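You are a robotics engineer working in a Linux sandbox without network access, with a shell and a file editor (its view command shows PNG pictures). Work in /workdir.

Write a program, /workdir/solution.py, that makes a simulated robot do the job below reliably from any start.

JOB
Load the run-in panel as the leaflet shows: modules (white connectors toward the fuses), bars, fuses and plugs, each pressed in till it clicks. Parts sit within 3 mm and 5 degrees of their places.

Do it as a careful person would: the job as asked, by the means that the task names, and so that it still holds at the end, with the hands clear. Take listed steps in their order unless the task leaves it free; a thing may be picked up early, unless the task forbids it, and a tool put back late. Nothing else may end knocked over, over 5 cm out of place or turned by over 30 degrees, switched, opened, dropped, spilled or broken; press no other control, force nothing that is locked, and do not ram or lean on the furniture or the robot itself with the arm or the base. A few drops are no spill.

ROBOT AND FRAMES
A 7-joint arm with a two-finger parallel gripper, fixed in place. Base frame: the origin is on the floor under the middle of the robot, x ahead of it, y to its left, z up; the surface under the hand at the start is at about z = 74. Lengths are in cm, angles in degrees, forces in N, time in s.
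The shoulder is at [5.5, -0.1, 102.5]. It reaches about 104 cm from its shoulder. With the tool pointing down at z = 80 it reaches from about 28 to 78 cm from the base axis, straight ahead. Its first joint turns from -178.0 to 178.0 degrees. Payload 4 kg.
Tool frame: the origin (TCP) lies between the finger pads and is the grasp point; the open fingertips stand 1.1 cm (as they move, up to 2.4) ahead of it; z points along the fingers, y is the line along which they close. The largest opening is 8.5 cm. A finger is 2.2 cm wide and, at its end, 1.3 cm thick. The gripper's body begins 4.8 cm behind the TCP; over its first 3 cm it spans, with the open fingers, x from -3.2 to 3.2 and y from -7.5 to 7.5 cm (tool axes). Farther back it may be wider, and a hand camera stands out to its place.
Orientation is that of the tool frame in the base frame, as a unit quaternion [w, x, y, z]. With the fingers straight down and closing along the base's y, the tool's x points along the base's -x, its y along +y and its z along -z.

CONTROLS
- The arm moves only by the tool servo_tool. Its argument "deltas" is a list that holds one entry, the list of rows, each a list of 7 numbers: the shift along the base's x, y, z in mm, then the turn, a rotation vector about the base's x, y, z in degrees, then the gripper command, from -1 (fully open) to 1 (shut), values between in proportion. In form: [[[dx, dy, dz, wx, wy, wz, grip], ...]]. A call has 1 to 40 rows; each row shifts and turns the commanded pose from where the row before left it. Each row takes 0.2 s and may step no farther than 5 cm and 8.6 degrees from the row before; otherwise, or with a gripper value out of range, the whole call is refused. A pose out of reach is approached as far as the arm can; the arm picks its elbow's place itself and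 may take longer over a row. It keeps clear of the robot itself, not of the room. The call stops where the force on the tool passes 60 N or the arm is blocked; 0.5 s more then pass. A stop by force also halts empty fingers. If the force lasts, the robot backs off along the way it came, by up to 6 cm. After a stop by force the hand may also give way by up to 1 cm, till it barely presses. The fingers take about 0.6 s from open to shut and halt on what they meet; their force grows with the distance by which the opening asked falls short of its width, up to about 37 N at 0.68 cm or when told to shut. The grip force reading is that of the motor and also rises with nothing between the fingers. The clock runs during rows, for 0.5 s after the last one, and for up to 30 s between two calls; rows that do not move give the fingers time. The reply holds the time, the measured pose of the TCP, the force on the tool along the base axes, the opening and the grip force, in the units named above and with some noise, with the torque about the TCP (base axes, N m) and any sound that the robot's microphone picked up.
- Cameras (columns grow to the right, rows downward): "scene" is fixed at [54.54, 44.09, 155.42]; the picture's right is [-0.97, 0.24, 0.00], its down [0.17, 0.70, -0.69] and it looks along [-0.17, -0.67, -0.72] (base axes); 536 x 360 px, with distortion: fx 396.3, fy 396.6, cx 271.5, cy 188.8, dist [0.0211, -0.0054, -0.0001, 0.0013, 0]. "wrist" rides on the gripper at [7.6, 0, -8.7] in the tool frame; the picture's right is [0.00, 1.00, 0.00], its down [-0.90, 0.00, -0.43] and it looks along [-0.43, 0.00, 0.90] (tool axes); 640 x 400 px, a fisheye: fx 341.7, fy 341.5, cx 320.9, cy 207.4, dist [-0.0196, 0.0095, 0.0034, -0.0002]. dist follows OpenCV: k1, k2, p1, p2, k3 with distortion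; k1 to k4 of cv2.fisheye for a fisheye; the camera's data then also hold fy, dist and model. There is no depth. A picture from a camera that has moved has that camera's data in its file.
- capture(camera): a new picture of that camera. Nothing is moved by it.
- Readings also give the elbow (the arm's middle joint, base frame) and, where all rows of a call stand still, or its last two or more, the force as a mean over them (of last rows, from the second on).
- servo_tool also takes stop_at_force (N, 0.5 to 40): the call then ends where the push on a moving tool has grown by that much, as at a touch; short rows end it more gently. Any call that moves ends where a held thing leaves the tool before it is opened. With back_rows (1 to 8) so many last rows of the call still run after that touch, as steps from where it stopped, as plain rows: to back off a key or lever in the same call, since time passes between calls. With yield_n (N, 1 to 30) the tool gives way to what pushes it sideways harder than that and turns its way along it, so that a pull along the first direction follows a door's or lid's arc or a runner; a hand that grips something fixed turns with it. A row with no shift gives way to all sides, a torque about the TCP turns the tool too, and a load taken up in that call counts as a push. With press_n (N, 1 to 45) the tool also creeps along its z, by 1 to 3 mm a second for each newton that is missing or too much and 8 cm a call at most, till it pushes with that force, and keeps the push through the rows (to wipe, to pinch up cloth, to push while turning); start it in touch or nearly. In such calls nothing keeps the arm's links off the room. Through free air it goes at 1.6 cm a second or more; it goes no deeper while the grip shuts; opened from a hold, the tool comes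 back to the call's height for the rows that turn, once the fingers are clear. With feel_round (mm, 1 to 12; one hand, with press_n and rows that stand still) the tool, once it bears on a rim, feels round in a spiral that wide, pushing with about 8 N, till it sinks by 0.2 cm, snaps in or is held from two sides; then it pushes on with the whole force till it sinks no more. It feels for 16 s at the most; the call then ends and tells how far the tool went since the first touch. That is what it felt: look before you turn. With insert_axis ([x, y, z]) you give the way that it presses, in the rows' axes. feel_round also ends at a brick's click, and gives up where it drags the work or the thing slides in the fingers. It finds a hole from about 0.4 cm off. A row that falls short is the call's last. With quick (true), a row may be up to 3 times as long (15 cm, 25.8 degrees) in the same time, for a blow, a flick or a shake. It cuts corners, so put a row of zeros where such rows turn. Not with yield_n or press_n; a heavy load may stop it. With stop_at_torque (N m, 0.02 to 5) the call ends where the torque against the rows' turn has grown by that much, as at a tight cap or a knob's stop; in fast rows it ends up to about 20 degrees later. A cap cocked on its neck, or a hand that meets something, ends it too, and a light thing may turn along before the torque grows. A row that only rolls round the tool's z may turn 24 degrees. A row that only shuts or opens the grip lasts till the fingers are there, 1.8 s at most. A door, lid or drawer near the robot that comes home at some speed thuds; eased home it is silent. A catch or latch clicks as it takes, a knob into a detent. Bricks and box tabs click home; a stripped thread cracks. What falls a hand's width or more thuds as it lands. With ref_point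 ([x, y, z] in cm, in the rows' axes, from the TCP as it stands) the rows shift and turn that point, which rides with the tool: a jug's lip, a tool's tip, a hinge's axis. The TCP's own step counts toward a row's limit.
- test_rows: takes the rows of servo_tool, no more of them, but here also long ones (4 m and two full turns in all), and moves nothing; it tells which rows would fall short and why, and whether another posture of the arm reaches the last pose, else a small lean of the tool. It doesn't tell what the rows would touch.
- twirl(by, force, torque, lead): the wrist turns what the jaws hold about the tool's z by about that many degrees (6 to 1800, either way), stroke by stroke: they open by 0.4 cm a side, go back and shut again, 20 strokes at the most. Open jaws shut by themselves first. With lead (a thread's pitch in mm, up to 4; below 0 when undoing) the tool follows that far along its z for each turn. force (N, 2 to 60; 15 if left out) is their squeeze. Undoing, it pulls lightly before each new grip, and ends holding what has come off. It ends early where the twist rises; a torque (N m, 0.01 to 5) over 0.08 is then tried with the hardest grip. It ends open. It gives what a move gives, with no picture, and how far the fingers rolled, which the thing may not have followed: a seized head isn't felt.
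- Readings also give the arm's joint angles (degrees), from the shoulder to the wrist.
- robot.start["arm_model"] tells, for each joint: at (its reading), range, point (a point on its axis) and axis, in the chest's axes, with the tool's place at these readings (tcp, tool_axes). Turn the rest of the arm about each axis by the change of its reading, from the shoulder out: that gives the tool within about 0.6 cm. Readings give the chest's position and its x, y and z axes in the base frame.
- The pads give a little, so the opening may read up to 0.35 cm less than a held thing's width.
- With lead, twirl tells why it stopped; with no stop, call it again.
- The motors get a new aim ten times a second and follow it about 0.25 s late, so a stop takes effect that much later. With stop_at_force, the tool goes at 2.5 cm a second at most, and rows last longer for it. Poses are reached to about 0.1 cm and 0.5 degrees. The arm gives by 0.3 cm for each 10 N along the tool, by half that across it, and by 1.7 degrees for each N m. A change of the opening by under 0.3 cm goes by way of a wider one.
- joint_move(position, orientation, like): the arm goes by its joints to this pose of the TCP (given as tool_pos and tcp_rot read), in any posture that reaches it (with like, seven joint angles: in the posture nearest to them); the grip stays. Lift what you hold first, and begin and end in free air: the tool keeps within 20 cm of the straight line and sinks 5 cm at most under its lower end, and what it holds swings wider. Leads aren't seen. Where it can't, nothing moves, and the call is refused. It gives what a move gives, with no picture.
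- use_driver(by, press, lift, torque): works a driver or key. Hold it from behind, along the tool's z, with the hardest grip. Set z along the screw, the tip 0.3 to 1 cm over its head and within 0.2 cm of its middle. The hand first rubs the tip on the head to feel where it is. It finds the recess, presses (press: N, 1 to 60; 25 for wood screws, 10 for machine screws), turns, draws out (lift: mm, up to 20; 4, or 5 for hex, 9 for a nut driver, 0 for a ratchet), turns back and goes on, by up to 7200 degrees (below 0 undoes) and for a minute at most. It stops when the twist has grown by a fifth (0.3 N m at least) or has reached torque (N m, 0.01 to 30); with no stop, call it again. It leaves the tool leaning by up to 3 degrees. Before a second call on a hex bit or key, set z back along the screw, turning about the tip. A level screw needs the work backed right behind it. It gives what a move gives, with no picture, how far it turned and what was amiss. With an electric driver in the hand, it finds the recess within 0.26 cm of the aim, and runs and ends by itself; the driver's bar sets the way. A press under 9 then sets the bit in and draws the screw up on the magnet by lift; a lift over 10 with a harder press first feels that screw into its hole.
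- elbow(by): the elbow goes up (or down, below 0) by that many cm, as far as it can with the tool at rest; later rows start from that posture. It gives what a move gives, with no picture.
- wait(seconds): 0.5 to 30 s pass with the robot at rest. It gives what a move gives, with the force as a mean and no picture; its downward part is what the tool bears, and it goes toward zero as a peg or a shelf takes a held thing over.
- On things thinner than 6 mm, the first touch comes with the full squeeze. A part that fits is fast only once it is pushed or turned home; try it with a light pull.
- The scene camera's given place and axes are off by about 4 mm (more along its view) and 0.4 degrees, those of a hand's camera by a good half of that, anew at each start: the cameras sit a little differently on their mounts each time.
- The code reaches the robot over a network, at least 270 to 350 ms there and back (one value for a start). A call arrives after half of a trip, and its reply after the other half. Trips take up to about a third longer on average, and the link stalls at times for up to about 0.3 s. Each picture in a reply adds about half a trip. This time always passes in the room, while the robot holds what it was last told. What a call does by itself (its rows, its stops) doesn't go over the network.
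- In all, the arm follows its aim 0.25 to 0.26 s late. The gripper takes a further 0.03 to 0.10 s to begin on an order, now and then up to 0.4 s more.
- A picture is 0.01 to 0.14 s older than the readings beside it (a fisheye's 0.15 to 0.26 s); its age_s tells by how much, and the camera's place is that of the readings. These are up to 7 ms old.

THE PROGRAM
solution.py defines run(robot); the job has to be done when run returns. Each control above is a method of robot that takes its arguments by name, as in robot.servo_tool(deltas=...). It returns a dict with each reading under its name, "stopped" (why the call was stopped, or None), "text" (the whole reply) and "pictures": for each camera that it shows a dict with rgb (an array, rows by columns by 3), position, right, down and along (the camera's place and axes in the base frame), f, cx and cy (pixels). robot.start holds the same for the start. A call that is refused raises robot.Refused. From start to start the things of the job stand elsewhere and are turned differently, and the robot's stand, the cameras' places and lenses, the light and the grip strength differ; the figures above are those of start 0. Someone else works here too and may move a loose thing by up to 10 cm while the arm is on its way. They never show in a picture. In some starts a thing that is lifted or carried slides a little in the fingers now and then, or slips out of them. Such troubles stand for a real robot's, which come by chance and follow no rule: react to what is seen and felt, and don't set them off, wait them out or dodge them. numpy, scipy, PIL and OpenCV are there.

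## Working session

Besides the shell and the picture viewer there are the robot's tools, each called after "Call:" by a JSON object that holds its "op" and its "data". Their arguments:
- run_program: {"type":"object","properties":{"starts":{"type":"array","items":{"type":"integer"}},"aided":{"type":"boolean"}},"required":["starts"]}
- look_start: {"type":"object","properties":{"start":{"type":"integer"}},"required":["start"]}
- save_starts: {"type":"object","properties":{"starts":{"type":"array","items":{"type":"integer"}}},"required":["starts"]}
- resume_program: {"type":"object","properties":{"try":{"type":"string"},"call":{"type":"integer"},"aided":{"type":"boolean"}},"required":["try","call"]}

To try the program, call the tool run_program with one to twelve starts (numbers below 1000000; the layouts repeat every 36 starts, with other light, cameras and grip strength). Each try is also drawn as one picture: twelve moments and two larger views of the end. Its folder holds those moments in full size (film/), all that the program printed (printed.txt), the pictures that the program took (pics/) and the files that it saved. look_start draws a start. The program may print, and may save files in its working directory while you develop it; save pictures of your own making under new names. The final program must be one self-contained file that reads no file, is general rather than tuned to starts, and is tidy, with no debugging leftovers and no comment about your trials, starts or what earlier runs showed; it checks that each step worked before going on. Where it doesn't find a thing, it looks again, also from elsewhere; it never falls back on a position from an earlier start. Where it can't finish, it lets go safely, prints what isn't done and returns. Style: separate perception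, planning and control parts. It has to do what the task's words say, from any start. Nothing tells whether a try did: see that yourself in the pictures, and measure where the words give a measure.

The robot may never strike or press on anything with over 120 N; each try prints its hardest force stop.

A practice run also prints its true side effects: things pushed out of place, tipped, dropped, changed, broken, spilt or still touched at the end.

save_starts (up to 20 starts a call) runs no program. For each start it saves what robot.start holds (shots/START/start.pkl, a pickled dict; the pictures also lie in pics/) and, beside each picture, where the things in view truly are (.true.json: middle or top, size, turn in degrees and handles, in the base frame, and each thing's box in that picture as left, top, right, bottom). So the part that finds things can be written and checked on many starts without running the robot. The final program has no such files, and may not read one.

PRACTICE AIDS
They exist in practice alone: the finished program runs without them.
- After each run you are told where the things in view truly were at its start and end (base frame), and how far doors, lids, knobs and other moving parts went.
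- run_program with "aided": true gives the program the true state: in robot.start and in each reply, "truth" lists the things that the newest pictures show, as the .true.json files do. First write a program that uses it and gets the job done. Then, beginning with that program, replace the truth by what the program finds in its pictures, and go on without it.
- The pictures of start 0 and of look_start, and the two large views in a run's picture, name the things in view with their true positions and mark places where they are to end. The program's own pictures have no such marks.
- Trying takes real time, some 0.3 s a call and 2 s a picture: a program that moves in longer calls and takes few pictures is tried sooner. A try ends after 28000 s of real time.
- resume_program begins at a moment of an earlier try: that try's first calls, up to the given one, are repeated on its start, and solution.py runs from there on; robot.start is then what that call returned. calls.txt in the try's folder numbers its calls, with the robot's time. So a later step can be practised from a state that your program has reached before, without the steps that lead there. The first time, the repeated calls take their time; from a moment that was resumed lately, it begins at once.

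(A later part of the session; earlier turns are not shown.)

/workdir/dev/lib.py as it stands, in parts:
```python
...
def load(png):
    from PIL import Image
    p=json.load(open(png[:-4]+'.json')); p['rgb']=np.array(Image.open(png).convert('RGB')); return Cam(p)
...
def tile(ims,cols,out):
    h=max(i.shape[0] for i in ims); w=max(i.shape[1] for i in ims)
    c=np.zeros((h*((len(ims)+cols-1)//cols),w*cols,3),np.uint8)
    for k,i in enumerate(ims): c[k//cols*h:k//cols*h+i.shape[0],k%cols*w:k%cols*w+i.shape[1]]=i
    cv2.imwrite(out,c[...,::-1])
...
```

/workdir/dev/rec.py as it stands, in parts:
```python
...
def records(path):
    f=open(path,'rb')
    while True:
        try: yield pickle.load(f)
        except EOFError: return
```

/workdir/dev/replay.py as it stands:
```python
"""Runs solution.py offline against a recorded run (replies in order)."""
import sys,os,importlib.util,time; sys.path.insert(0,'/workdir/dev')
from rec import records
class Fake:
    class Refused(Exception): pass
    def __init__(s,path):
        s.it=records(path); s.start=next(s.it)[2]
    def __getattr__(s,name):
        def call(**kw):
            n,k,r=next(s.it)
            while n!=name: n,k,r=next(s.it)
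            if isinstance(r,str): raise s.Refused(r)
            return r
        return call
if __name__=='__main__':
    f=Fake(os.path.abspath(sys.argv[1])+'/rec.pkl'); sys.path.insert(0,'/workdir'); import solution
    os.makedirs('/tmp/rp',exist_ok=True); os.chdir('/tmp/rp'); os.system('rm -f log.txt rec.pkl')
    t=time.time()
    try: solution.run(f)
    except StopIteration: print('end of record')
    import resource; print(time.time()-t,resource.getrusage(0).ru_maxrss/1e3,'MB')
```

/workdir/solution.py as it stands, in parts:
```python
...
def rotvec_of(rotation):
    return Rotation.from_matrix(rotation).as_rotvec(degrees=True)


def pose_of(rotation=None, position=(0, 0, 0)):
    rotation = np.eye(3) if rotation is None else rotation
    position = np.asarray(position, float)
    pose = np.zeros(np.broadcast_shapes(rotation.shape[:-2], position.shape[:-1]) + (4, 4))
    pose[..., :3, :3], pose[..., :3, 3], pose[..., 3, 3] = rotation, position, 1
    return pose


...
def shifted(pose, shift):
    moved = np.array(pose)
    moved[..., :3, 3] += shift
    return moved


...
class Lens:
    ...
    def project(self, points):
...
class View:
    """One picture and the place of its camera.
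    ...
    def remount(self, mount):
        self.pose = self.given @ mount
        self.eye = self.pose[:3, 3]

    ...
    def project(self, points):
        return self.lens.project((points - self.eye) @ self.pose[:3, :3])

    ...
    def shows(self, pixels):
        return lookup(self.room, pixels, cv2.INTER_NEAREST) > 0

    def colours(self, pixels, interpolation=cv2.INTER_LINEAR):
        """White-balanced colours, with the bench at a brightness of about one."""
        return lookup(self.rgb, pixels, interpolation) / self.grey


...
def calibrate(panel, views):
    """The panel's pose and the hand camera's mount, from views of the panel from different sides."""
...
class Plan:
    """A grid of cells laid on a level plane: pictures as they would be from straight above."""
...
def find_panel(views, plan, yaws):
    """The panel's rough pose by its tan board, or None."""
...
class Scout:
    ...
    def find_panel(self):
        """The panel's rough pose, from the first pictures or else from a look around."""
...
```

Call:
{"op": "run_program", "data": {"starts": [2,4,5,6,7,8,9,10,11,12,13,14], "aided": true}}

```text
start 2: the program ran to its end; ended at 58 s after 27 calls; force stops 0; side effects: none; picture: runs/008_start2/film.png
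truly, at the start (base frame, cm): plug-in module middle [77.2, -4.4, 74.8], turned -7.0 degrees; plug-in module middle [68.6, -32.0, 74.8], turned 125.0 degrees; plug-in module middle [49.4, -8.5, 74.8], turned -122.0 degrees; plug-in module middle [72.9, -21.1, 75.2], turned 114.0 degrees; plug-in module middle [63.9, -38.5, 74.8], turned -101.0 degrees; plug-in module middle [88.8, -19.1, 74.8], turned 81.0 degrees; plug-in module middle [41.4, -12.5, 74.8], turned -162.0 degrees; plug-in module middle [62.1, -3.3, 75.3], turned 119.0 degrees; plug-in module middle [36.1, -20.5, 74.8], turned -103.0 degrees; hold-down bar middle [15.8, -85.2, 75.0], turned -30.0 degrees; hold-down bar middle [10.3, -55.4, 76.2], turned -156.0 degrees; hold-down bar middle [33.9, -70.1, 75.0], turned 39.0 degrees; fuse middle [20.3, -63.3, 74.3], turned 177.0 degrees; fuse middle [44.2, -53.6, 74.3], turned 38.0 degrees; fuse middle [27.0, -26.8, 74.3], turned 58.0 degrees; supply link middle [9.1, -43.3, 75.5], turned 112.0 degrees
truly, at the end (base frame, cm): plug-in module middle [77.2, -4.4, 74.8], turned -7.0 degrees; plug-in module middle [68.6, -32.0, 74.8], turned 125.0 degrees; plug-in module middle [49.4, -8.5, 74.8], turned -122.0 degrees; plug-in module middle [63.9, -38.5, 74.8], turned -101.0 degrees; plug-in module middle [41.4, -12.5, 74.8], turned -162.0 degrees; plug-in module middle [62.1, -3.3, 75.3], turned 119.0 degrees; plug-in module middle [36.1, -20.5, 74.8], turned -103.0 degrees; hold-down bar middle [15.8, -85.2, 75.0], turned -30.0 degrees; hold-down bar middle [10.3, -55.4, 76.2], turned -156.0 degrees; hold-down bar middle [33.9, -70.1, 75.0], turned 39.0 degrees; fuse middle [20.3, -63.3, 74.3], turned 177.0 degrees; fuse middle [44.2, -53.6,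 74.3], turned 38.0 degrees; fuse middle [27.0, -26.8, 74.3], turned 58.0 degrees; supply link middle [9.1, -43.3, 75.5], turned 112.0 degrees; loopback plug middle [16.4, -39.3, 75.5], turned -123.0 degrees; bar rest middle [16.6, -56.8, 74.6], turned -136.0 degrees
12 mmmbrbrgggbrpopwy

start 4: the program ran to its end; ended at 54 s after 26 calls; force stops 0; side effects: none; picture: runs/008_start4/film.png
truly, at the start (base frame, cm): plug-in module middle [80.0, -8.0, 74.8], turned 6.0 degrees; plug-in module middle [67.0, -37.2, 74.8], turned 118.0 degrees; plug-in module middle [83.4, -33.7, 74.8], turned 31.0 degrees; plug-in module middle [56.0, -1.5, 74.8], turned -147.0 degrees; plug-in module middle [40.8, -13.1, 74.8], turned 130.0 degrees; plug-in module middle [34.1, -19.4, 74.8], turned -72.0 degrees; plug-in module middle [55.2, -25.2, 75.0], turned 145.0 degrees; plug-in module middle [69.2, 6.0, 74.8], turned 9.0 degrees; plug-in module middle [48.6, -4.3, 74.8], turned -136.0 degrees; hold-down bar middle [4.5, -55.2, 74.7], turned 49.0 degrees; hold-down bar middle [13.5, -58.7, 76.2], turned -137.0 degrees; hold-down bar middle [16.3, -74.0, 76.4], turned -9.0 degrees; fuse middle [37.3, -59.8, 74.3], turned -16.0 degrees; fuse middle [3.1, -51.9, 74.3], turned 72.0 degrees; fuse middle [26.4, -68.6, 74.5], turned 135.0 degrees; supply link middle [33.8, -68.0, 75.5], turned 153.0 degrees
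truly, at the end (base frame, cm): plug-in module middle [80.0, -8.0, 74.8], turned 6.0 degrees; plug-in module middle [67.0, -37.2, 74.8], turned 118.0 degrees; plug-in module middle [56.0, -1.5, 74.8], turned -147.0 degrees; plug-in module middle [40.8, -13.1, 74.8], turned 130.0 degrees; plug-in module middle [34.1, -19.4, 74.8], turned -72.0 degrees; plug-in module middle [55.2, -25.2, 75.0], turned 145.0 degrees; plug-in module middle [69.2, 6.0, 74.8], turned 9.0 degrees; plug-in module middle [48.6, -4.3, 74.8], turned -136.0 degrees; hold-down bar middle [4.5, -55.2, 74.7], turned 49.0 degrees; hold-down bar middle [13.5, -58.7, 76.2], turned -137.0 degrees; hold-down bar middle [16.3, -74.0, 76.4], turned -9.0 degrees; fuse middle [37.3, -59.8, 74.3], turned -16.0 degrees; fuse middle [3.1, -51.9, 74.3], turned 72.0 degrees; fuse middle [26.4, -68.6, 74.5], turned 135.0 degrees; supply link middle [33.8, -68.0, 75.5], turned 153.0 degrees; loopback plug middle [52.6, -48.1, 75.5], turned 27.0 degrees
12 mmmbrbrgggbrpopwy

start 5: the program ran to its end; ended at 53 s after 26 calls; force stops 0; side effects: none; picture: runs/008_start5/film.png
truly, at the start (base frame, cm): plug-in module middle [52.5, 23.3, 74.8], turned -59.0 degrees; plug-in module middle [46.2, 39.2, 75.2], turned -14.0 degrees; plug-in module middle [23.9, 20.7, 74.8], turned 79.0 degrees; plug-in module middle [32.5, 37.3, 74.8], turned 72.0 degrees; plug-in module middle [38.4, 35.4, 75.5], turned 104.0 degrees; plug-in module middle [56.5, 41.8, 74.8], turned -160.0 degrees; plug-in module middle [31.3, 63.2, 74.8], turned 20.0 degrees; plug-in module middle [23.8, 34.4, 74.8], turned 70.0 degrees; plug-in module middle [24.1, 57.0, 74.8], turned 31.0 degrees; hold-down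 bar middle [25.9, -22.7, 75.0], turned 94.0 degrees; hold-down bar middle [37.0, -17.5, 76.2], turned -90.0 degrees; hold-down bar middle [45.3, -23.5, 75.0], turned 95.0 degrees; fuse middle [62.7, -24.5, 74.3], turned -64.0 degrees; fuse middle [39.8, -26.8, 74.3], turned -156.0 degrees; fuse middle [21.9, 2.6, 74.3], turned -136.0 degrees; supply link middle [54.3, -0.7, 75.5], turned -84.0 degrees
truly, at the end (base frame, cm): plug-in module middle [52.5, 23.3, 74.8], turned -59.0 degrees; plug-in module middle [46.2, 39.2, 75.2], turned -14.0 degrees; plug-in module middle [23.9, 20.7, 74.8], turned 79.0 degrees; plug-in module middle [32.5, 37.3, 74.8], turned 72.0 degrees; plug-in module middle [38.4, 35.4, 75.5], turned 104.0 degrees; plug-in module middle [56.5, 41.8, 74.8], turned -160.0 degrees; plug-in module middle [31.3, 63.2, 74.8], turned 20.0 degrees; plug-in module middle [23.8, 34.4, 74.8], turned 70.0 degrees; plug-in module middle [24.1, 57.0, 74.8], turned 31.0 degrees; hold-down bar middle [25.9, -22.7, 75.0], turned 94.0 degrees; hold-down bar middle [37.0, -17.5, 76.2], turned -90.0 degrees; hold-down bar middle [45.3, -23.5, 75.0], turned 95.0 degrees; fuse middle [62.7, -24.5, 74.3], turned -64.0 degrees; fuse middle [39.8, -26.8, 74.3], turned -156.0 degrees; fuse middle [21.9, 2.6, 74.3], turned -136.0 degrees; supply link middle [54.3, -0.7, 75.5], turned -84.0 degrees
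12 mmmbrbrgggbrpopwy

start 6: the program ran to its end; ended at 55 s after 27 calls; force stops 0; side effects: none; picture: runs/008_start6/film.png
truly, at the start (base frame, cm): plug-in module middle [49.7, -34.3, 74.8], turned -128.0 degrees; plug-in module middle [48.5, 4.0, 74.8], turned 93.0 degrees; plug-in module middle [45.7, -16.0, 75.2], turned -23.0 degrees; plug-in module middle [40.5, -3.6, 74.8], turned -137.0 degrees; plug-in module middle [41.0, -37.9, 75.5], turned -15.0 degrees; plug-in module middle [54.7, -28.1, 74.8], turned 106.0 degrees; plug-in module middle [67.3, -18.6, 74.8], turned -76.0 degrees; plug-in module middle [29.2, -15.2, 75.2], turned 52.0 degrees; plug-in module middle [74.3, 0.5, 74.8], turned -139.0 degrees; hold-down bar middle [1.4, -57.9, 76.1], turned 37.0 degrees; hold-down bar middle [-6.2, -49.5, 75.0], turned -152.0 degrees; hold-down bar middle [9.8, -29.1, 75.0], turned -130.0 degrees; fuse middle [20.4, -47.1, 74.3], turned 31.0 degrees; fuse middle [19.2, -67.3, 74.3], turned 94.0 degrees; fuse middle [33.5, -48.5, 74.3], turned 11.0 degrees; supply link middle [27.4, -69.4, 75.5], turned -119.0 degrees
truly, at the end (base frame, cm): plug-in module middle [49.7, -34.3, 74.8], turned -128.0 degrees; plug-in module middle [48.5, 4.0, 74.8], turned 93.0 degrees; plug-in module middle [45.7, -16.0, 75.2], turned -23.0 degrees; plug-in module middle [40.5, -3.6, 74.8], turned -137.0 degrees; plug-in module middle [41.0, -37.9, 75.5], turned -15.0 degrees; plug-in module middle [54.7, -28.1, 74.8], turned 106.0 degrees; plug-in module middle [67.3, -18.6, 74.8], turned -76.0 degrees; plug-in module middle [29.2, -15.2, 75.2], turned 52.0 degrees; plug-in module middle [74.3, 0.5, 74.8], turned -139.0 degrees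; hold-down bar middle [1.4, -57.9, 76.1], turned 37.0 degrees; hold-down bar middle [-6.2, -49.5, 75.0], turned -152.0 degrees; hold-down bar middle [9.8, -29.1, 75.0], turned -130.0 degrees; fuse middle [20.4, -47.1, 74.3], turned 31.0 degrees; fuse middle [19.2, -67.3, 74.3], turned 94.0 degrees; fuse middle [33.5, -48.5, 74.3], turned 11.0 degrees; supply link middle [27.4, -69.4, 75.5], turned -119.0 degrees
12 mmmbrbrgggbrpopwy

start 7: the program ran to its end; ended at 49 s after 24 calls; force stops 0; side effects: none; picture: runs/008_start7/film.png
truly, at the start (base frame, cm): plug-in module middle [76.8, -30.7, 74.8], turned 29.0 degrees; plug-in module middle [78.4, -38.2, 74.8], turned 140.0 degrees; plug-in module middle [57.1, -36.9, 75.4], turned -67.0 degrees; plug-in module middle [49.4, -10.6, 74.8], turned 132.0 degrees; plug-in module middle [53.0, -17.5, 75.3], turned 126.0 degrees; plug-in module middle [73.5, 1.7, 74.8], turned 32.0 degrees; plug-in module middle [63.9, -24.2, 75.2], turned -136.0 degrees; plug-in module middle [42.9, -12.9, 74.8], turned -84.0 degrees; plug-in module middle [85.8, -15.7, 74.8], turned -100.0 degrees; hold-down bar middle [16.5, -40.5, 75.0], turned -109.0 degrees; hold-down bar middle [41.5, -55.7, 75.0], turned 48.0 degrees; hold-down bar middle [13.7, -75.2, 75.0], turned -61.0 degrees; fuse middle [60.8, -41.1, 74.3], turned 106.0 degrees; fuse middle [31.9, -47.0, 74.8], turned 78.0 degrees; fuse middle [-2.6, -54.0, 74.3], turned 159.0 degrees; supply link middle [31.1, -53.8, 75.5], turned -28.0 degrees
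truly, at the end (base frame, cm): plug-in module middle [76.8, -30.7, 74.8], turned 29.0 degrees; plug-in module middle [78.4, -38.2, 74.8], turned 140.0 degrees; plug-in module middle [57.1, -36.9, 75.4], turned -67.0 degrees; plug-in module middle [49.4, -10.6, 74.8], turned 132.0 degrees; plug-in module middle [53.0, -17.5, 75.3], turned 126.0 degrees; plug-in module middle [73.5, 1.7, 74.8], turned 32.0 degrees; plug-in module middle [63.9, -24.2, 75.2], turned -136.0 degrees; plug-in module middle [42.9, -12.9, 74.8], turned -84.0 degrees; plug-in module middle [85.8, -15.7, 74.8], turned -100.0 degrees; hold-down bar middle [16.5, -40.5, 75.0], turned -109.0 degrees; hold-down bar middle [41.5, -55.7, 75.0], turned 48.0 degrees; hold-down bar middle [13.7, -75.2, 75.0], turned -61.0 degrees; fuse middle [60.8, -41.1, 74.3], turned 106.0 degrees; fuse middle [31.9, -47.0, 74.8], turned 78.0 degrees; fuse middle [-2.6, -54.0, 74.3], turned 159.0 degrees; supply link middle [31.1, -53.8, 75.5], turned -28.0 degrees
12 mmmbrbrgggbrpopwy

start 8: the program ran to its end; ended at 58 s after 27 calls; force stops 0; side effects: none; picture: runs/008_start8/film.png
truly, at the start (base frame, cm): plug-in module middle [83.6, 3.5, 74.8], turned 59.0 degrees; plug-in module middle [58.9, -17.2, 75.7], turned -11.0 degrees; plug-in module middle [70.8, 2.8, 75.7], turned 138.0 degrees; plug-in module middle [82.5, -23.3, 74.8], turned -151.0 degrees; plug-in module middle [76.7, 8.9, 74.8], turned -168.0 degrees; plug-in module middle [60.7, 4.5, 74.8], turned 137.0 degrees; plug-in module middle [53.9, -1.7, 74.8], turned -178.0 degrees; plug-in module middle [64.7, -31.6, 74.8], turned -86.0 degrees; plug-in module middle [42.7, -15.7, 75.3], turned 79.0 degrees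; hold-down bar middle [15.8, -50.5, 76.2], turned -135.0 degrees; hold-down bar middle [25.8, -55.7, 75.9], turned 54.0 degrees; hold-down bar middle [26.6, -74.8, 75.0], turned 50.0 degrees; fuse middle [23.3, -50.2, 74.7], turned 118.0 degrees; fuse middle [47.5, -47.4, 74.3], turned 130.0 degrees; fuse middle [51.2, -53.9, 74.3], turned -168.0 degrees; supply link middle [8.2, -49.2, 75.5], turned 84.0 degrees
truly, at the end (base frame, cm): plug-in module middle [83.6, 3.5, 74.8], turned 59.0 degrees; plug-in module middle [58.9, -17.2, 75.7], turned -11.0 degrees; plug-in module middle [70.8, 2.8, 75.7], turned 138.0 degrees; plug-in module middle [82.5, -23.3, 74.8], turned -151.0 degrees; plug-in module middle [76.7, 8.9, 74.8], turned -168.0 degrees; plug-in module middle [60.7, 4.5, 74.8], turned 137.0 degrees; plug-in module middle [53.9, -1.7, 74.8], turned -178.0 degrees; plug-in module middle [42.7, -15.7, 75.3], turned 79.0 degrees; hold-down bar middle [15.8, -50.5, 76.2], turned -135.0 degrees; hold-down bar middle [25.8, -55.7, 75.9], turned 54.0 degrees; hold-down bar middle [26.6, -74.8, 75.0], turned 50.0 degrees; fuse middle [23.3, -50.2, 74.7], turned 118.0 degrees; fuse middle [47.5, -47.4, 74.3], turned 130.0 degrees; fuse middle [51.2, -53.9, 74.3], turned -168.0 degrees; supply link middle [8.2, -49.2, 75.5], turned 84.0 degrees; loopback plug middle [11.9, -40.3, 75.5], turned 115.0 degrees
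12 mmmbrbrgggbrpopwy

start 9: the program ran to its end; ended at 52 s after 27 calls; force stops 0; side effects: none; picture: runs/008_start9/film.png
truly, at the start (base frame, cm): plug-in module middle [22.9, 42.7, 74.8], turned 105.0 degrees; plug-in module middle [57.2, 27.0, 74.8], turned -29.0 degrees; plug-in module middle [31.8, 30.6, 74.8], turned -1.0 degrees; plug-in module middle [37.9, 55.1, 75.2], turned -11.0 degrees; plug-in module middle [23.2, 30.2, 74.8], turned 38.0 degrees; plug-in module middle [62.2, 36.7, 74.8], turned 151.0 degrees; plug-in module middle [61.8, 46.6, 74.8], turned 154.0 degrees; plug-in module middle [30.8, 39.9, 75.0], turned -104.0 degrees; plug-in module middle [44.8, 51.0, 75.7], turned 171.0 degrees; hold-down bar middle [40.8, -43.3, 75.0], turned -108.0 degrees; hold-down bar middle [37.2, -26.8, 76.2], turned -100.0 degrees; hold-down bar middle [56.4, -18.0, 75.0], turned 91.0 degrees; fuse middle [47.7, -14.3, 74.7], turned 4.0 degrees; fuse middle [57.3, 20.5, 74.3], turned 88.0 degrees; fuse middle [59.4, -33.3, 74.3], turned 114.0 degrees; supply link middle [24.6, -12.4, 75.5], turned -102.0 degrees
truly, at the end (base frame, cm): plug-in module middle [22.9, 42.7, 74.8], turned 105.0 degrees; plug-in module middle [57.2, 27.0, 74.8], turned -29.0 degrees; plug-in module middle [31.8, 30.6, 74.8], turned -1.0 degrees; plug-in module middle [37.9, 55.1, 75.2], turned -11.0 degrees; plug-in module middle [23.2, 30.2, 74.8], turned 38.0 degrees; plug-in module middle [62.2, 36.7, 74.8], turned 151.0 degrees; plug-in module middle [61.8, 46.6, 74.8], turned 154.0 degrees; plug-in module middle [30.8, 39.9, 75.0], turned -104.0 degrees; plug-in module middle [44.8, 51.0, 75.7], turned 171.0 degrees; hold-down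 bar middle [40.8, -43.3, 75.0], turned -108.0 degrees; hold-down bar middle [37.2, -26.8, 76.2], turned -100.0 degrees; hold-down bar middle [56.4, -18.0, 75.0], turned 91.0 degrees; fuse middle [47.7, -14.3, 74.7], turned 4.0 degrees; fuse middle [57.3, 20.5, 74.3], turned 88.0 degrees; fuse middle [59.4, -33.3, 74.3], turned 114.0 degrees; supply link middle [24.6, -12.4, 75.5], turned -102.0 degrees
12 mmmbrbrgggbrpopwy

start 10: the program ran to its end; ended at 56 s after 27 calls; force stops 0; side effects: none; picture: runs/008_start10/film.png
truly, at the start (base frame, cm): plug-in module middle [58.4, 14.3, 74.8], turned -115.0 degrees; plug-in module middle [32.4, -11.5, 75.1], turned 18.0 degrees; plug-in module middle [81.4, -17.6, 74.8], turned 30.0 degrees; plug-in module middle [48.8, -31.8, 75.2], turned 114.0 degrees; plug-in module middle [70.1, -18.8, 74.8], turned -167.0 degrees; plug-in module middle [52.8, -19.7, 75.2], turned 24.0 degrees; plug-in module middle [55.2, -11.7, 75.7], turned -42.0 degrees; plug-in module middle [55.5, -28.3, 74.8], turned -99.0 degrees; plug-in module middle [39.6, -1.0, 74.8], turned -9.0 degrees; hold-down bar middle [4.5, -48.4, 76.2], turned -130.0 degrees; hold-down bar middle [-2.0, -63.2, 75.9], turned 52.0 degrees; hold-down bar middle [36.1, -50.5, 75.0], turned -146.0 degrees; fuse middle [9.0, -37.4, 74.3], turned 65.0 degrees; fuse middle [11.1, -54.8, 74.3], turned 123.0 degrees; fuse middle [7.5, -68.9, 74.7], turned 45.0 degrees; supply link middle [22.5, -73.3, 75.5], turned 159.0 degrees
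truly, at the end (base frame, cm): plug-in module middle [58.4, 14.3, 74.8], turned -115.0 degrees; plug-in module middle [32.4, -11.5, 75.1], turned 18.0 degrees; plug-in module middle [81.4, -17.6, 74.8], turned 30.0 degrees; plug-in module middle [48.8, -31.8, 75.2], turned 114.0 degrees; plug-in module middle [70.1, -18.8, 74.8], turned -167.0 degrees; plug-in module middle [52.8, -19.7, 75.2], turned 24.0 degrees; plug-in module middle [55.2, -11.7, 75.7], turned -42.0 degrees; plug-in module middle [55.5, -28.3, 74.8], turned -99.0 degrees; plug-in module middle [39.6, -1.0, 74.8], turned -9.0 degrees; hold-down bar middle [4.5, -48.4, 76.2], turned -130.0 degrees; hold-down bar middle [-2.0, -63.2, 75.9], turned 52.0 degrees; hold-down bar middle [36.1, -50.5, 75.0], turned -146.0 degrees; fuse middle [9.0, -37.4, 74.3], turned 65.0 degrees; fuse middle [11.1, -54.8, 74.3], turned 123.0 degrees; fuse middle [7.5, -68.9, 74.7], turned 45.0 degrees; supply link middle [22.5, -73.3, 75.5], turned 159.0 degrees
12 mmmbrbrgggbrpopwy

start 11: the program ran to its end; ended at 52 s after 27 calls; force stops 0; side effects: none; picture: runs/008_start11/film.png
truly, at the start (base frame, cm): plug-in module middle [68.7, -14.1, 74.8], turned -34.0 degrees; plug-in module middle [42.3, -5.5, 74.8], turned 118.0 degrees; plug-in module middle [55.9, -14.9, 75.2], turned -65.0 degrees; plug-in module middle [74.7, 4.9, 74.8], turned -69.0 degrees; plug-in module middle [78.4, -6.1, 74.8], turned 8.0 degrees; plug-in module middle [45.6, 1.1, 74.8], turned -90.0 degrees; plug-in module middle [56.5, 11.9, 74.8], turned -115.0 degrees; plug-in module middle [64.4, -19.8, 74.8], turned 83.0 degrees; plug-in module middle [49.9, -12.6, 75.1], turned 49.0 degrees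; hold-down bar middle [5.7, -40.6, 75.0], turned -135.0 degrees; hold-down bar middle [6.2, -47.7, 76.2], turned 44.0 degrees; hold-down bar middle [10.2, -71.3, 75.0], turned 147.0 degrees; fuse middle [33.3, -53.3, 74.3], turned -51.0 degrees; fuse middle [13.0, -27.7, 74.3], turned -133.0 degrees; fuse middle [40.2, -43.0, 74.3], turned -90.0 degrees; supply link middle [25.3, -59.3, 75.5], turned 121.0 degrees
truly, at the end (base frame, cm): plug-in module middle [68.7, -14.1, 74.8], turned -34.0 degrees; plug-in module middle [42.3, -5.5, 74.8], turned 118.0 degrees; plug-in module middle [55.9, -14.9, 75.2], turned -65.0 degrees; plug-in module middle [74.7, 4.9, 74.8], turned -69.0 degrees; plug-in module middle [78.4, -6.1, 74.8], turned 8.0 degrees; plug-in module middle [45.6, 1.1, 74.8], turned -90.0 degrees; plug-in module middle [56.5, 11.9, 74.8], turned -115.0 degrees; plug-in module middle [64.4, -19.8, 74.8], turned 83.0 degrees; plug-in module middle [49.9, -12.6, 75.1], turned 49.0 degrees; hold-down bar middle [5.7, -40.6, 75.0], turned -135.0 degrees; hold-down bar middle [6.2, -47.7, 76.2], turned 44.0 degrees; hold-down bar middle [10.2, -71.3, 75.0], turned 147.0 degrees; fuse middle [33.3, -53.3, 74.3], turned -51.0 degrees; fuse middle [13.0, -27.7, 74.3], turned -133.0 degrees; fuse middle [40.2, -43.0, 74.3], turned -90.0 degrees; supply link middle [25.3, -59.3, 75.5], turned 121.0 degrees
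12 mmmbrbrgggbrpopwy

start 12: the program ran to its end; ended at 52 s after 26 calls; force stops 0; side effects: none; picture: runs/008_start12/film.png
truly, at the start (base frame, cm): plug-in module middle [62.8, 5.4, 74.8], turned 75.0 degrees; plug-in module middle [63.2, -25.5, 74.8], turned 72.0 degrees; plug-in module middle [74.4, -28.1, 74.8], turned 71.0 degrees; plug-in module middle [51.1, -3.0, 74.8], turned 74.0 degrees; plug-in module middle [56.6, 1.5, 74.8], turned 111.0 degrees; plug-in module middle [35.1, -19.4, 74.8], turned 115.0 degrees; plug-in module middle [78.8, 1.7, 74.8], turned -12.0 degrees; plug-in module middle [67.4, -35.1, 74.8], turned 109.0 degrees; plug-in module middle [43.1, -12.3, 74.8], turned 151.0 degrees; hold-down bar middle [25.2, -73.8, 75.0], turned 42.0 degrees; hold-down bar middle [11.7, -47.7, 75.0], turned 37.0 degrees; hold-down bar middle [20.7, -59.6, 76.2], turned -135.0 degrees; fuse middle [11.4, -41.3, 74.3], turned -24.0 degrees; fuse middle [44.3, -53.4, 74.3], turned -41.0 degrees; fuse middle [42.1, -56.6, 74.3], turned -75.0 degrees; supply link middle [7.2, -63.6, 75.5], turned -1.0 degrees
truly, at the end (base frame, cm): plug-in module middle [62.8, 5.4, 74.8], turned 75.0 degrees; plug-in module middle [63.2, -25.5, 74.8], turned 72.0 degrees; plug-in module middle [74.4, -28.1, 74.8], turned 71.0 degrees; plug-in module middle [51.1, -3.0, 74.8], turned 74.0 degrees; plug-in module middle [56.6, 1.5, 74.8], turned 111.0 degrees; plug-in module middle [35.1, -19.4, 74.8], turned 115.0 degrees; plug-in module middle [78.8, 1.7, 74.8], turned -12.0 degrees; plug-in module middle [43.1, -12.3, 74.8], turned 151.0 degrees; hold-down bar middle [25.2, -73.8, 75.0], turned 42.0 degrees; hold-down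 bar middle [11.7, -47.7, 75.0], turned 37.0 degrees; hold-down bar middle [20.7, -59.6, 76.2], turned -135.0 degrees; fuse middle [11.4, -41.3, 74.3], turned -24.0 degrees; fuse middle [44.3, -53.4, 74.3], turned -41.0 degrees; fuse middle [42.1, -56.6, 74.3], turned -75.0 degrees; supply link middle [7.2, -63.6, 75.5], turned -1.0 degrees; loopback plug middle [26.8, -48.1, 75.5], turned -61.0 degrees
12 mmmbrbrgggbrpopwy

start 13: the program ran to its end; ended at 49 s after 27 calls; force stops 0; side effects: none; picture: runs/008_start13/film.png
truly, at the start (base frame, cm): plug-in module middle [65.2, -24.9, 74.8], turned -43.0 degrees; plug-in module middle [59.9, -6.9, 75.7], turned -40.0 degrees; plug-in module middle [38.8, -0.2, 74.8], turned 71.0 degrees; plug-in module middle [60.0, 12.7, 74.8], turned 30.0 degrees; plug-in module middle [50.4, -30.5, 75.1], turned 165.0 degrees; plug-in module middle [73.6, -14.1, 74.8], turned 169.0 degrees; plug-in module middle [47.7, 6.3, 74.8], turned -113.0 degrees; plug-in module middle [34.8, -5.9, 74.8], turned -52.0 degrees; plug-in module middle [25.1, -17.3, 74.8], turned 3.0 degrees; hold-down bar middle [1.3, -41.3, 75.2], turned -101.0 degrees; hold-down bar middle [1.7, -54.3, 76.2], turned -137.0 degrees; hold-down bar middle [5.0, -57.8, 76.2], turned -137.0 degrees; fuse middle [15.2, -44.1, 74.3], turned -58.0 degrees; fuse middle [9.6, -76.1, 74.3], turned -24.0 degrees; fuse middle [11.1, -59.9, 74.3], turned 64.0 degrees; supply link middle [29.7, -54.0, 75.5], turned 62.0 degrees
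truly, at the end (base frame, cm): plug-in module middle [59.9, -6.9, 75.7], turned -40.0 degrees; plug-in module middle [38.8, -0.2, 74.8], turned 71.0 degrees; plug-in module middle [60.0, 12.7, 74.8], turned 30.0 degrees; plug-in module middle [50.4, -30.5, 75.1], turned 165.0 degrees; plug-in module middle [47.7, 6.3, 74.8], turned -113.0 degrees; plug-in module middle [34.8, -5.9, 74.8], turned -52.0 degrees; plug-in module middle [25.1, -17.3, 74.8], turned 3.0 degrees; hold-down bar middle [1.3, -41.3, 75.2], turned -101.0 degrees; hold-down bar middle [1.7, -54.3, 76.2], turned -137.0 degrees; hold-down bar middle [5.0, -57.8, 76.2], turned -137.0 degrees; fuse middle [15.2, -44.1, 74.3], turned -58.0 degrees; fuse middle [9.6, -76.1, 74.3], turned -24.0 degrees; fuse middle [11.1, -59.9, 74.3], turned 64.0 degrees; supply link middle [29.7, -54.0, 75.5], turned 62.0 degrees; loopback plug middle [3.5, -71.9, 75.5], turned 58.0 degrees; bar rest middle [1.7, -54.3, 74.6], turned -137.0 degrees
12 mmmbrbrgggbrpopwy

start 14: the program ran to its end; ended at 52 s after 25 calls; force stops 0; side effects: none; picture: runs/008_start14/film.png
truly, at the start (base frame, cm): plug-in module middle [58.5, -36.2, 74.8], turned -121.0 degrees; plug-in module middle [78.3, 5.2, 74.8], turned -141.0 degrees; plug-in module middle [82.3, -22.1, 74.8], turned -82.0 degrees; plug-in module middle [72.0, -21.6, 74.8], turned -5.0 degrees; plug-in module middle [73.2, 11.0, 74.8], turned 83.0 degrees; plug-in module middle [53.6, 2.2, 74.8], turned -74.0 degrees; plug-in module middle [57.1, 8.4, 74.8], turned -174.0 degrees; plug-in module middle [47.8, -5.1, 75.3], turned 116.0 degrees; plug-in module middle [61.2, -16.7, 75.2], turned 20.0 degrees; hold-down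 bar middle [44.7, -46.5, 75.0], turned -135.0 degrees; hold-down bar middle [12.3, -50.5, 76.2], turned -132.0 degrees; hold-down bar middle [15.0, -57.1, 75.9], turned 35.0 degrees; fuse middle [25.8, -39.9, 74.3], turned 91.0 degrees; fuse middle [28.3, -65.8, 74.3], turned 70.0 degrees; fuse middle [48.4, -37.2, 74.8], turned 147.0 degrees; supply link middle [34.7, -45.6, 74.8], turned 73.0 degrees
truly, at the end (base frame, cm): plug-in module middle [58.5, -36.2, 74.8], turned -121.0 degrees; plug-in module middle [78.3, 5.2, 74.8], turned -141.0 degrees; plug-in module middle [82.3, -22.1, 74.8], turned -82.0 degrees; plug-in module middle [72.0, -21.6, 74.8], turned -5.0 degrees; plug-in module middle [73.2, 11.0, 74.8], turned 83.0 degrees; plug-in module middle [53.6, 2.2, 74.8], turned -74.0 degrees; plug-in module middle [57.1, 8.4, 74.8], turned -174.0 degrees; plug-in module middle [47.8, -5.1, 75.3], turned 116.0 degrees; plug-in module middle [61.2, -16.7, 75.2], turned 20.0 degrees; hold-down bar middle [44.7, -46.5, 75.0], turned -135.0 degrees; hold-down bar middle [12.3, -50.5, 76.2], turned -132.0 degrees; hold-down bar middle [15.0, -57.1, 75.9], turned 35.0 degrees; fuse middle [25.8, -39.9, 74.3], turned 91.0 degrees; fuse middle [28.3, -65.8, 74.3], turned 70.0 degrees; fuse middle [48.4, -37.2, 74.8], turned 147.0 degrees; supply link middle [34.7, -45.6, 74.8], turned 73.0 degrees
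12 mmmbrbrgggbrpopwy
```

```bash
cd /workdir; cat /tmp/mem.txt; grep -h panel runs/008*/log.txt | cut -c1-150; grep -l REFUSED runs/008*/log.txt
```

```text
360 1|355 1|338 1|338 1|329 1|546 17|804 17|805 17|809 17|795 17|862 29|1147 33|1320 33|1283 33|1265 33|1263 33|1357 41|1542 49|1626 49|1728 49|1716 49|1717 49|1718 49|1722 49|1727 49|1724 49|1296 37|1298 37|1309 37|1299 33|1296 33|965 24|847 21|863 20|840 17|829 17|707 14|709 14|390 5|381 4|376 2|panel [ 35.25 -26.96  75.43] [ 1.50e-01  3.00e-02 -1.35e+02] mount [ 0.31  0.03 -0.09] [-0.1  -0.16 -0.06] (np.float64(0.6018254670004253), np.float64
panel [ 38.76 -23.47  75.46] [ 3.0000e-02  7.0000e-02 -1.3497e+02] mount [0.16 0.07 0.18] [-0.1   0.11  0.11] (np.float64(0.5900709418135164), np.floa
panel [ 45.83 -30.59  75.38] [ 4.0000e-02  1.4000e-01 -1.3514e+02] mount [0.16 0.01 0.75] [-0.06  0.03  0.21] (np.float64(0.6030037452809074), np.floa
panel [ 35.18 -26.98  75.49] [ 8.0000e-02  4.0000e-02 -1.3492e+02] mount [-0.03 -0.05  0.11] [-0.25  0.05 -0.07] (np.float64(0.6399982324373775), np.f
panel [ 45.84 -23.45  75.44] [ 9.0000e-02  5.0000e-02 -1.3514e+02] mount [0.16 0.12 0.33] [-0.14  0.04  0.04] (np.float64(0.6001805338386347), np.floa
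panel [ 42.31 -34.09  75.4 ] [ 1.0000e-01  1.5000e-01 -1.3513e+02] mount [-0.09  0.12  0.2 ] [-0.23 -0.01 -0.12] (np.float64(0.6499468547610415), np.f
panel [ 42.24 -34.13  75.37] [-1.0000e-02  1.2000e-01 -1.3516e+02] mount [-0.04 -0.22 -0.23] [-0.04  0.    0.38] (np.float64(0.5826669655024154), np.f
panel [39.02 20.85 75.51] [  0.12   0.09 -89.84] mount [ 0.03 -0.07 -0.03] [ 0.04 -0.04 -0.16] (np.float64(0.5916102505324841), np.float64(2330.2))
panel [ 35.2  -26.96  75.41] [ 3.0000e-02 -1.0000e-02 -1.3488e+02] mount [ 0.22 -0.03  0.52] [-0.09  0.01 -0.12] (np.float64(0.5640662702958332), np.f
panel [ 45.85 -30.6   75.4 ] [-6.0000e-02 -8.0000e-02 -1.3497e+02] mount [ 0.26  0.02 -0.26] [-0.13 -0.11 -0.09] (np.float64(0.5754274603056554), np.f
panel [ 49.34 -27.04  75.47] [ 3.0000e-02  3.0000e-02 -1.3506e+02] mount [-0.16  0.07 -0.15] [-0.26  0.14 -0.13] (np.float64(0.5727342688452186), np.f
panel [39.03 15.84 75.41] [  0.1    0.16 -89.95] mount [-0.2  0.3 -0.3] [-0.03  0.15 -0.18] (np.float64(0.5765293112997357), np.float64(2332.899999999
```

```bash
cd /workdir
cat > dev/ds.py <<'E'
from dv import *
from rec import records
import os
def pose_r(r):
    w,x,y,z=r['tcp_rot']; return pose_of(Rotation.from_quat([x,y,z,w]).as_matrix(),r['tool_pos'])
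def views_of(run,mount=None):
    vs=[]; truth={}
    for n,k,r in records(run+'/rec.pkl'):
        if isinstance(r,str): continue
        if n=='start': start=r
        if 'tool_pos' in r: last=r
        if n=='capture' and k['camera']=='wrist': vs.append(View(r['pictures']['wrist'],pose_r(last),last['finger_gap'],mount))
        for t in r.get('truth') or []: truth[(t['name'],tuple(t['centre']))]=t
    return start,vs,list(truth.values())
SURV={int(d.split('start')[1]):d for d in sorted(glob.glob('/workdir/runs/00[7-9]_start*')+glob.glob('/workdir/runs/010_start*'))}
def data(s):
    run=SURV[s]; c=run+'/cal.pkl'
    start,vs,truth=views_of(run)
    if not os.path.exists(c):
        P=find_panel(vs[:4],Plan(pose_of(None,Z*75.42),(0,80),(-70,60),.4),np.r_[225,270]); P,M=calibrate(P,vs); pickle.dump((P,M),open(c,'wb'))
    P,M=pickle.load(open(c,'rb'))
    for v in vs: v.remount(M)
    if not truth: truth=json.load(open(f'/workdir/shots/{s}/pics/000_scene.true.json'))['things']
    return start,P,vs,truth
E
cat > dev/t4.py <<'E'
from ds import *
ims=[]
for s in SURV:
    st,P,vs,tr=data(s); print(s,P[:3,3].round(2),rotvec_of(P[:3,:3]).round(2),end=' | ')
    if s not in (1,3,4,8,12,14): continue
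    pl=Plan(shifted(P,-Z*.7),(-58,65),(-22,38),.14); tot=0;W=1e-9
    for v in vs:
        px=v.project(pl.points); w=v.shows(px)*(30/np.linalg.norm(pl.points-v.eye,axis=2))**8; tot=tot+w[...,None]*v.colours(px); W=W+w
    ims.append(np.clip(tot/W[...,None]*150,0,255).astype(np.uint8).transpose(1,0,2)[::-1])
tile(ims,2,'v/a.png'); print([t for t in tr if 'plug-in' not in t['name'] and t['name']!='fuse'][-3:], set(t['name'] for t in tr))
E
python3 dev/t4.py
```

```text
0 [ 35.24 -34.14  75.42] [   0.04    0.01 -134.96] | 1 [48.99  5.87 75.4 ] [ -0.05  -0.04 -89.91] | 3 [ 35.16 -27.06  75.42] [  -0.04    0.07 -134.96] | 10 [ 35.25 -26.95  75.42] [   0.04    0.03 -134.96] | 11 [ 38.77 -23.47  75.41] [  -0.03    0.09 -134.93] | 12 [ 45.82 -30.56  75.4 ] [  -0.1     0.05 -134.95] | 13 [ 35.2  -26.99  75.44] [   0.13    0.17 -134.99] | 14 [ 45.83 -23.44  75.43] [   0.04    0.03 -134.97] | 2 [ 42.31 -34.07  75.4 ] [   0.04    0.16 -134.96] | 4 [ 42.22 -34.11  75.39] [  -0.05    0.07 -134.95] | 5 [39.02 20.85 75.5 ] [  0.11   0.09 -89.91] | 6 [ 35.21 -26.96  75.4 ] [  -0.07    0.   -134.98] | 7 [ 45.85 -30.61  75.41] [   0.01   -0.05 -134.98] | 8 [ 49.33 -27.04  75.47] [   0.03    0.02 -134.95] | 9 [39.02 15.83 75.44] [  0.05   0.12 -89.96] | [{'name': 'fuse stand', 'centre': [50.7, -20.0, 74.7], 'size': [22.0, 5.2, 1.4], 'yaw': -88.0, 'tilt': 0, 'foot_top_z': [74.0, 75.4]}, {'name': 'module carrier', 'centre': [41.0, 44.5, 74.6], 'size': [19.6, 18.4, 1.2], 'yaw': -90.0, 'tilt': 0, 'foot_top_z': [74.0, 75.2]}, {'name': 'run-in leaflet', 'centre': [75.2, 5.3, 87.3], 'size': [42.0, 19.3, 26.5], 'yaw': -94.0, 'tilt': 0, 'foot_top_z': [74.0, 100.5]}] {'module carrier', 'plug-in module', 'fuse', 'run-in leaflet', 'hold-down bar', 'supply link', 'loopback plug', 'fuse stand'}
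```

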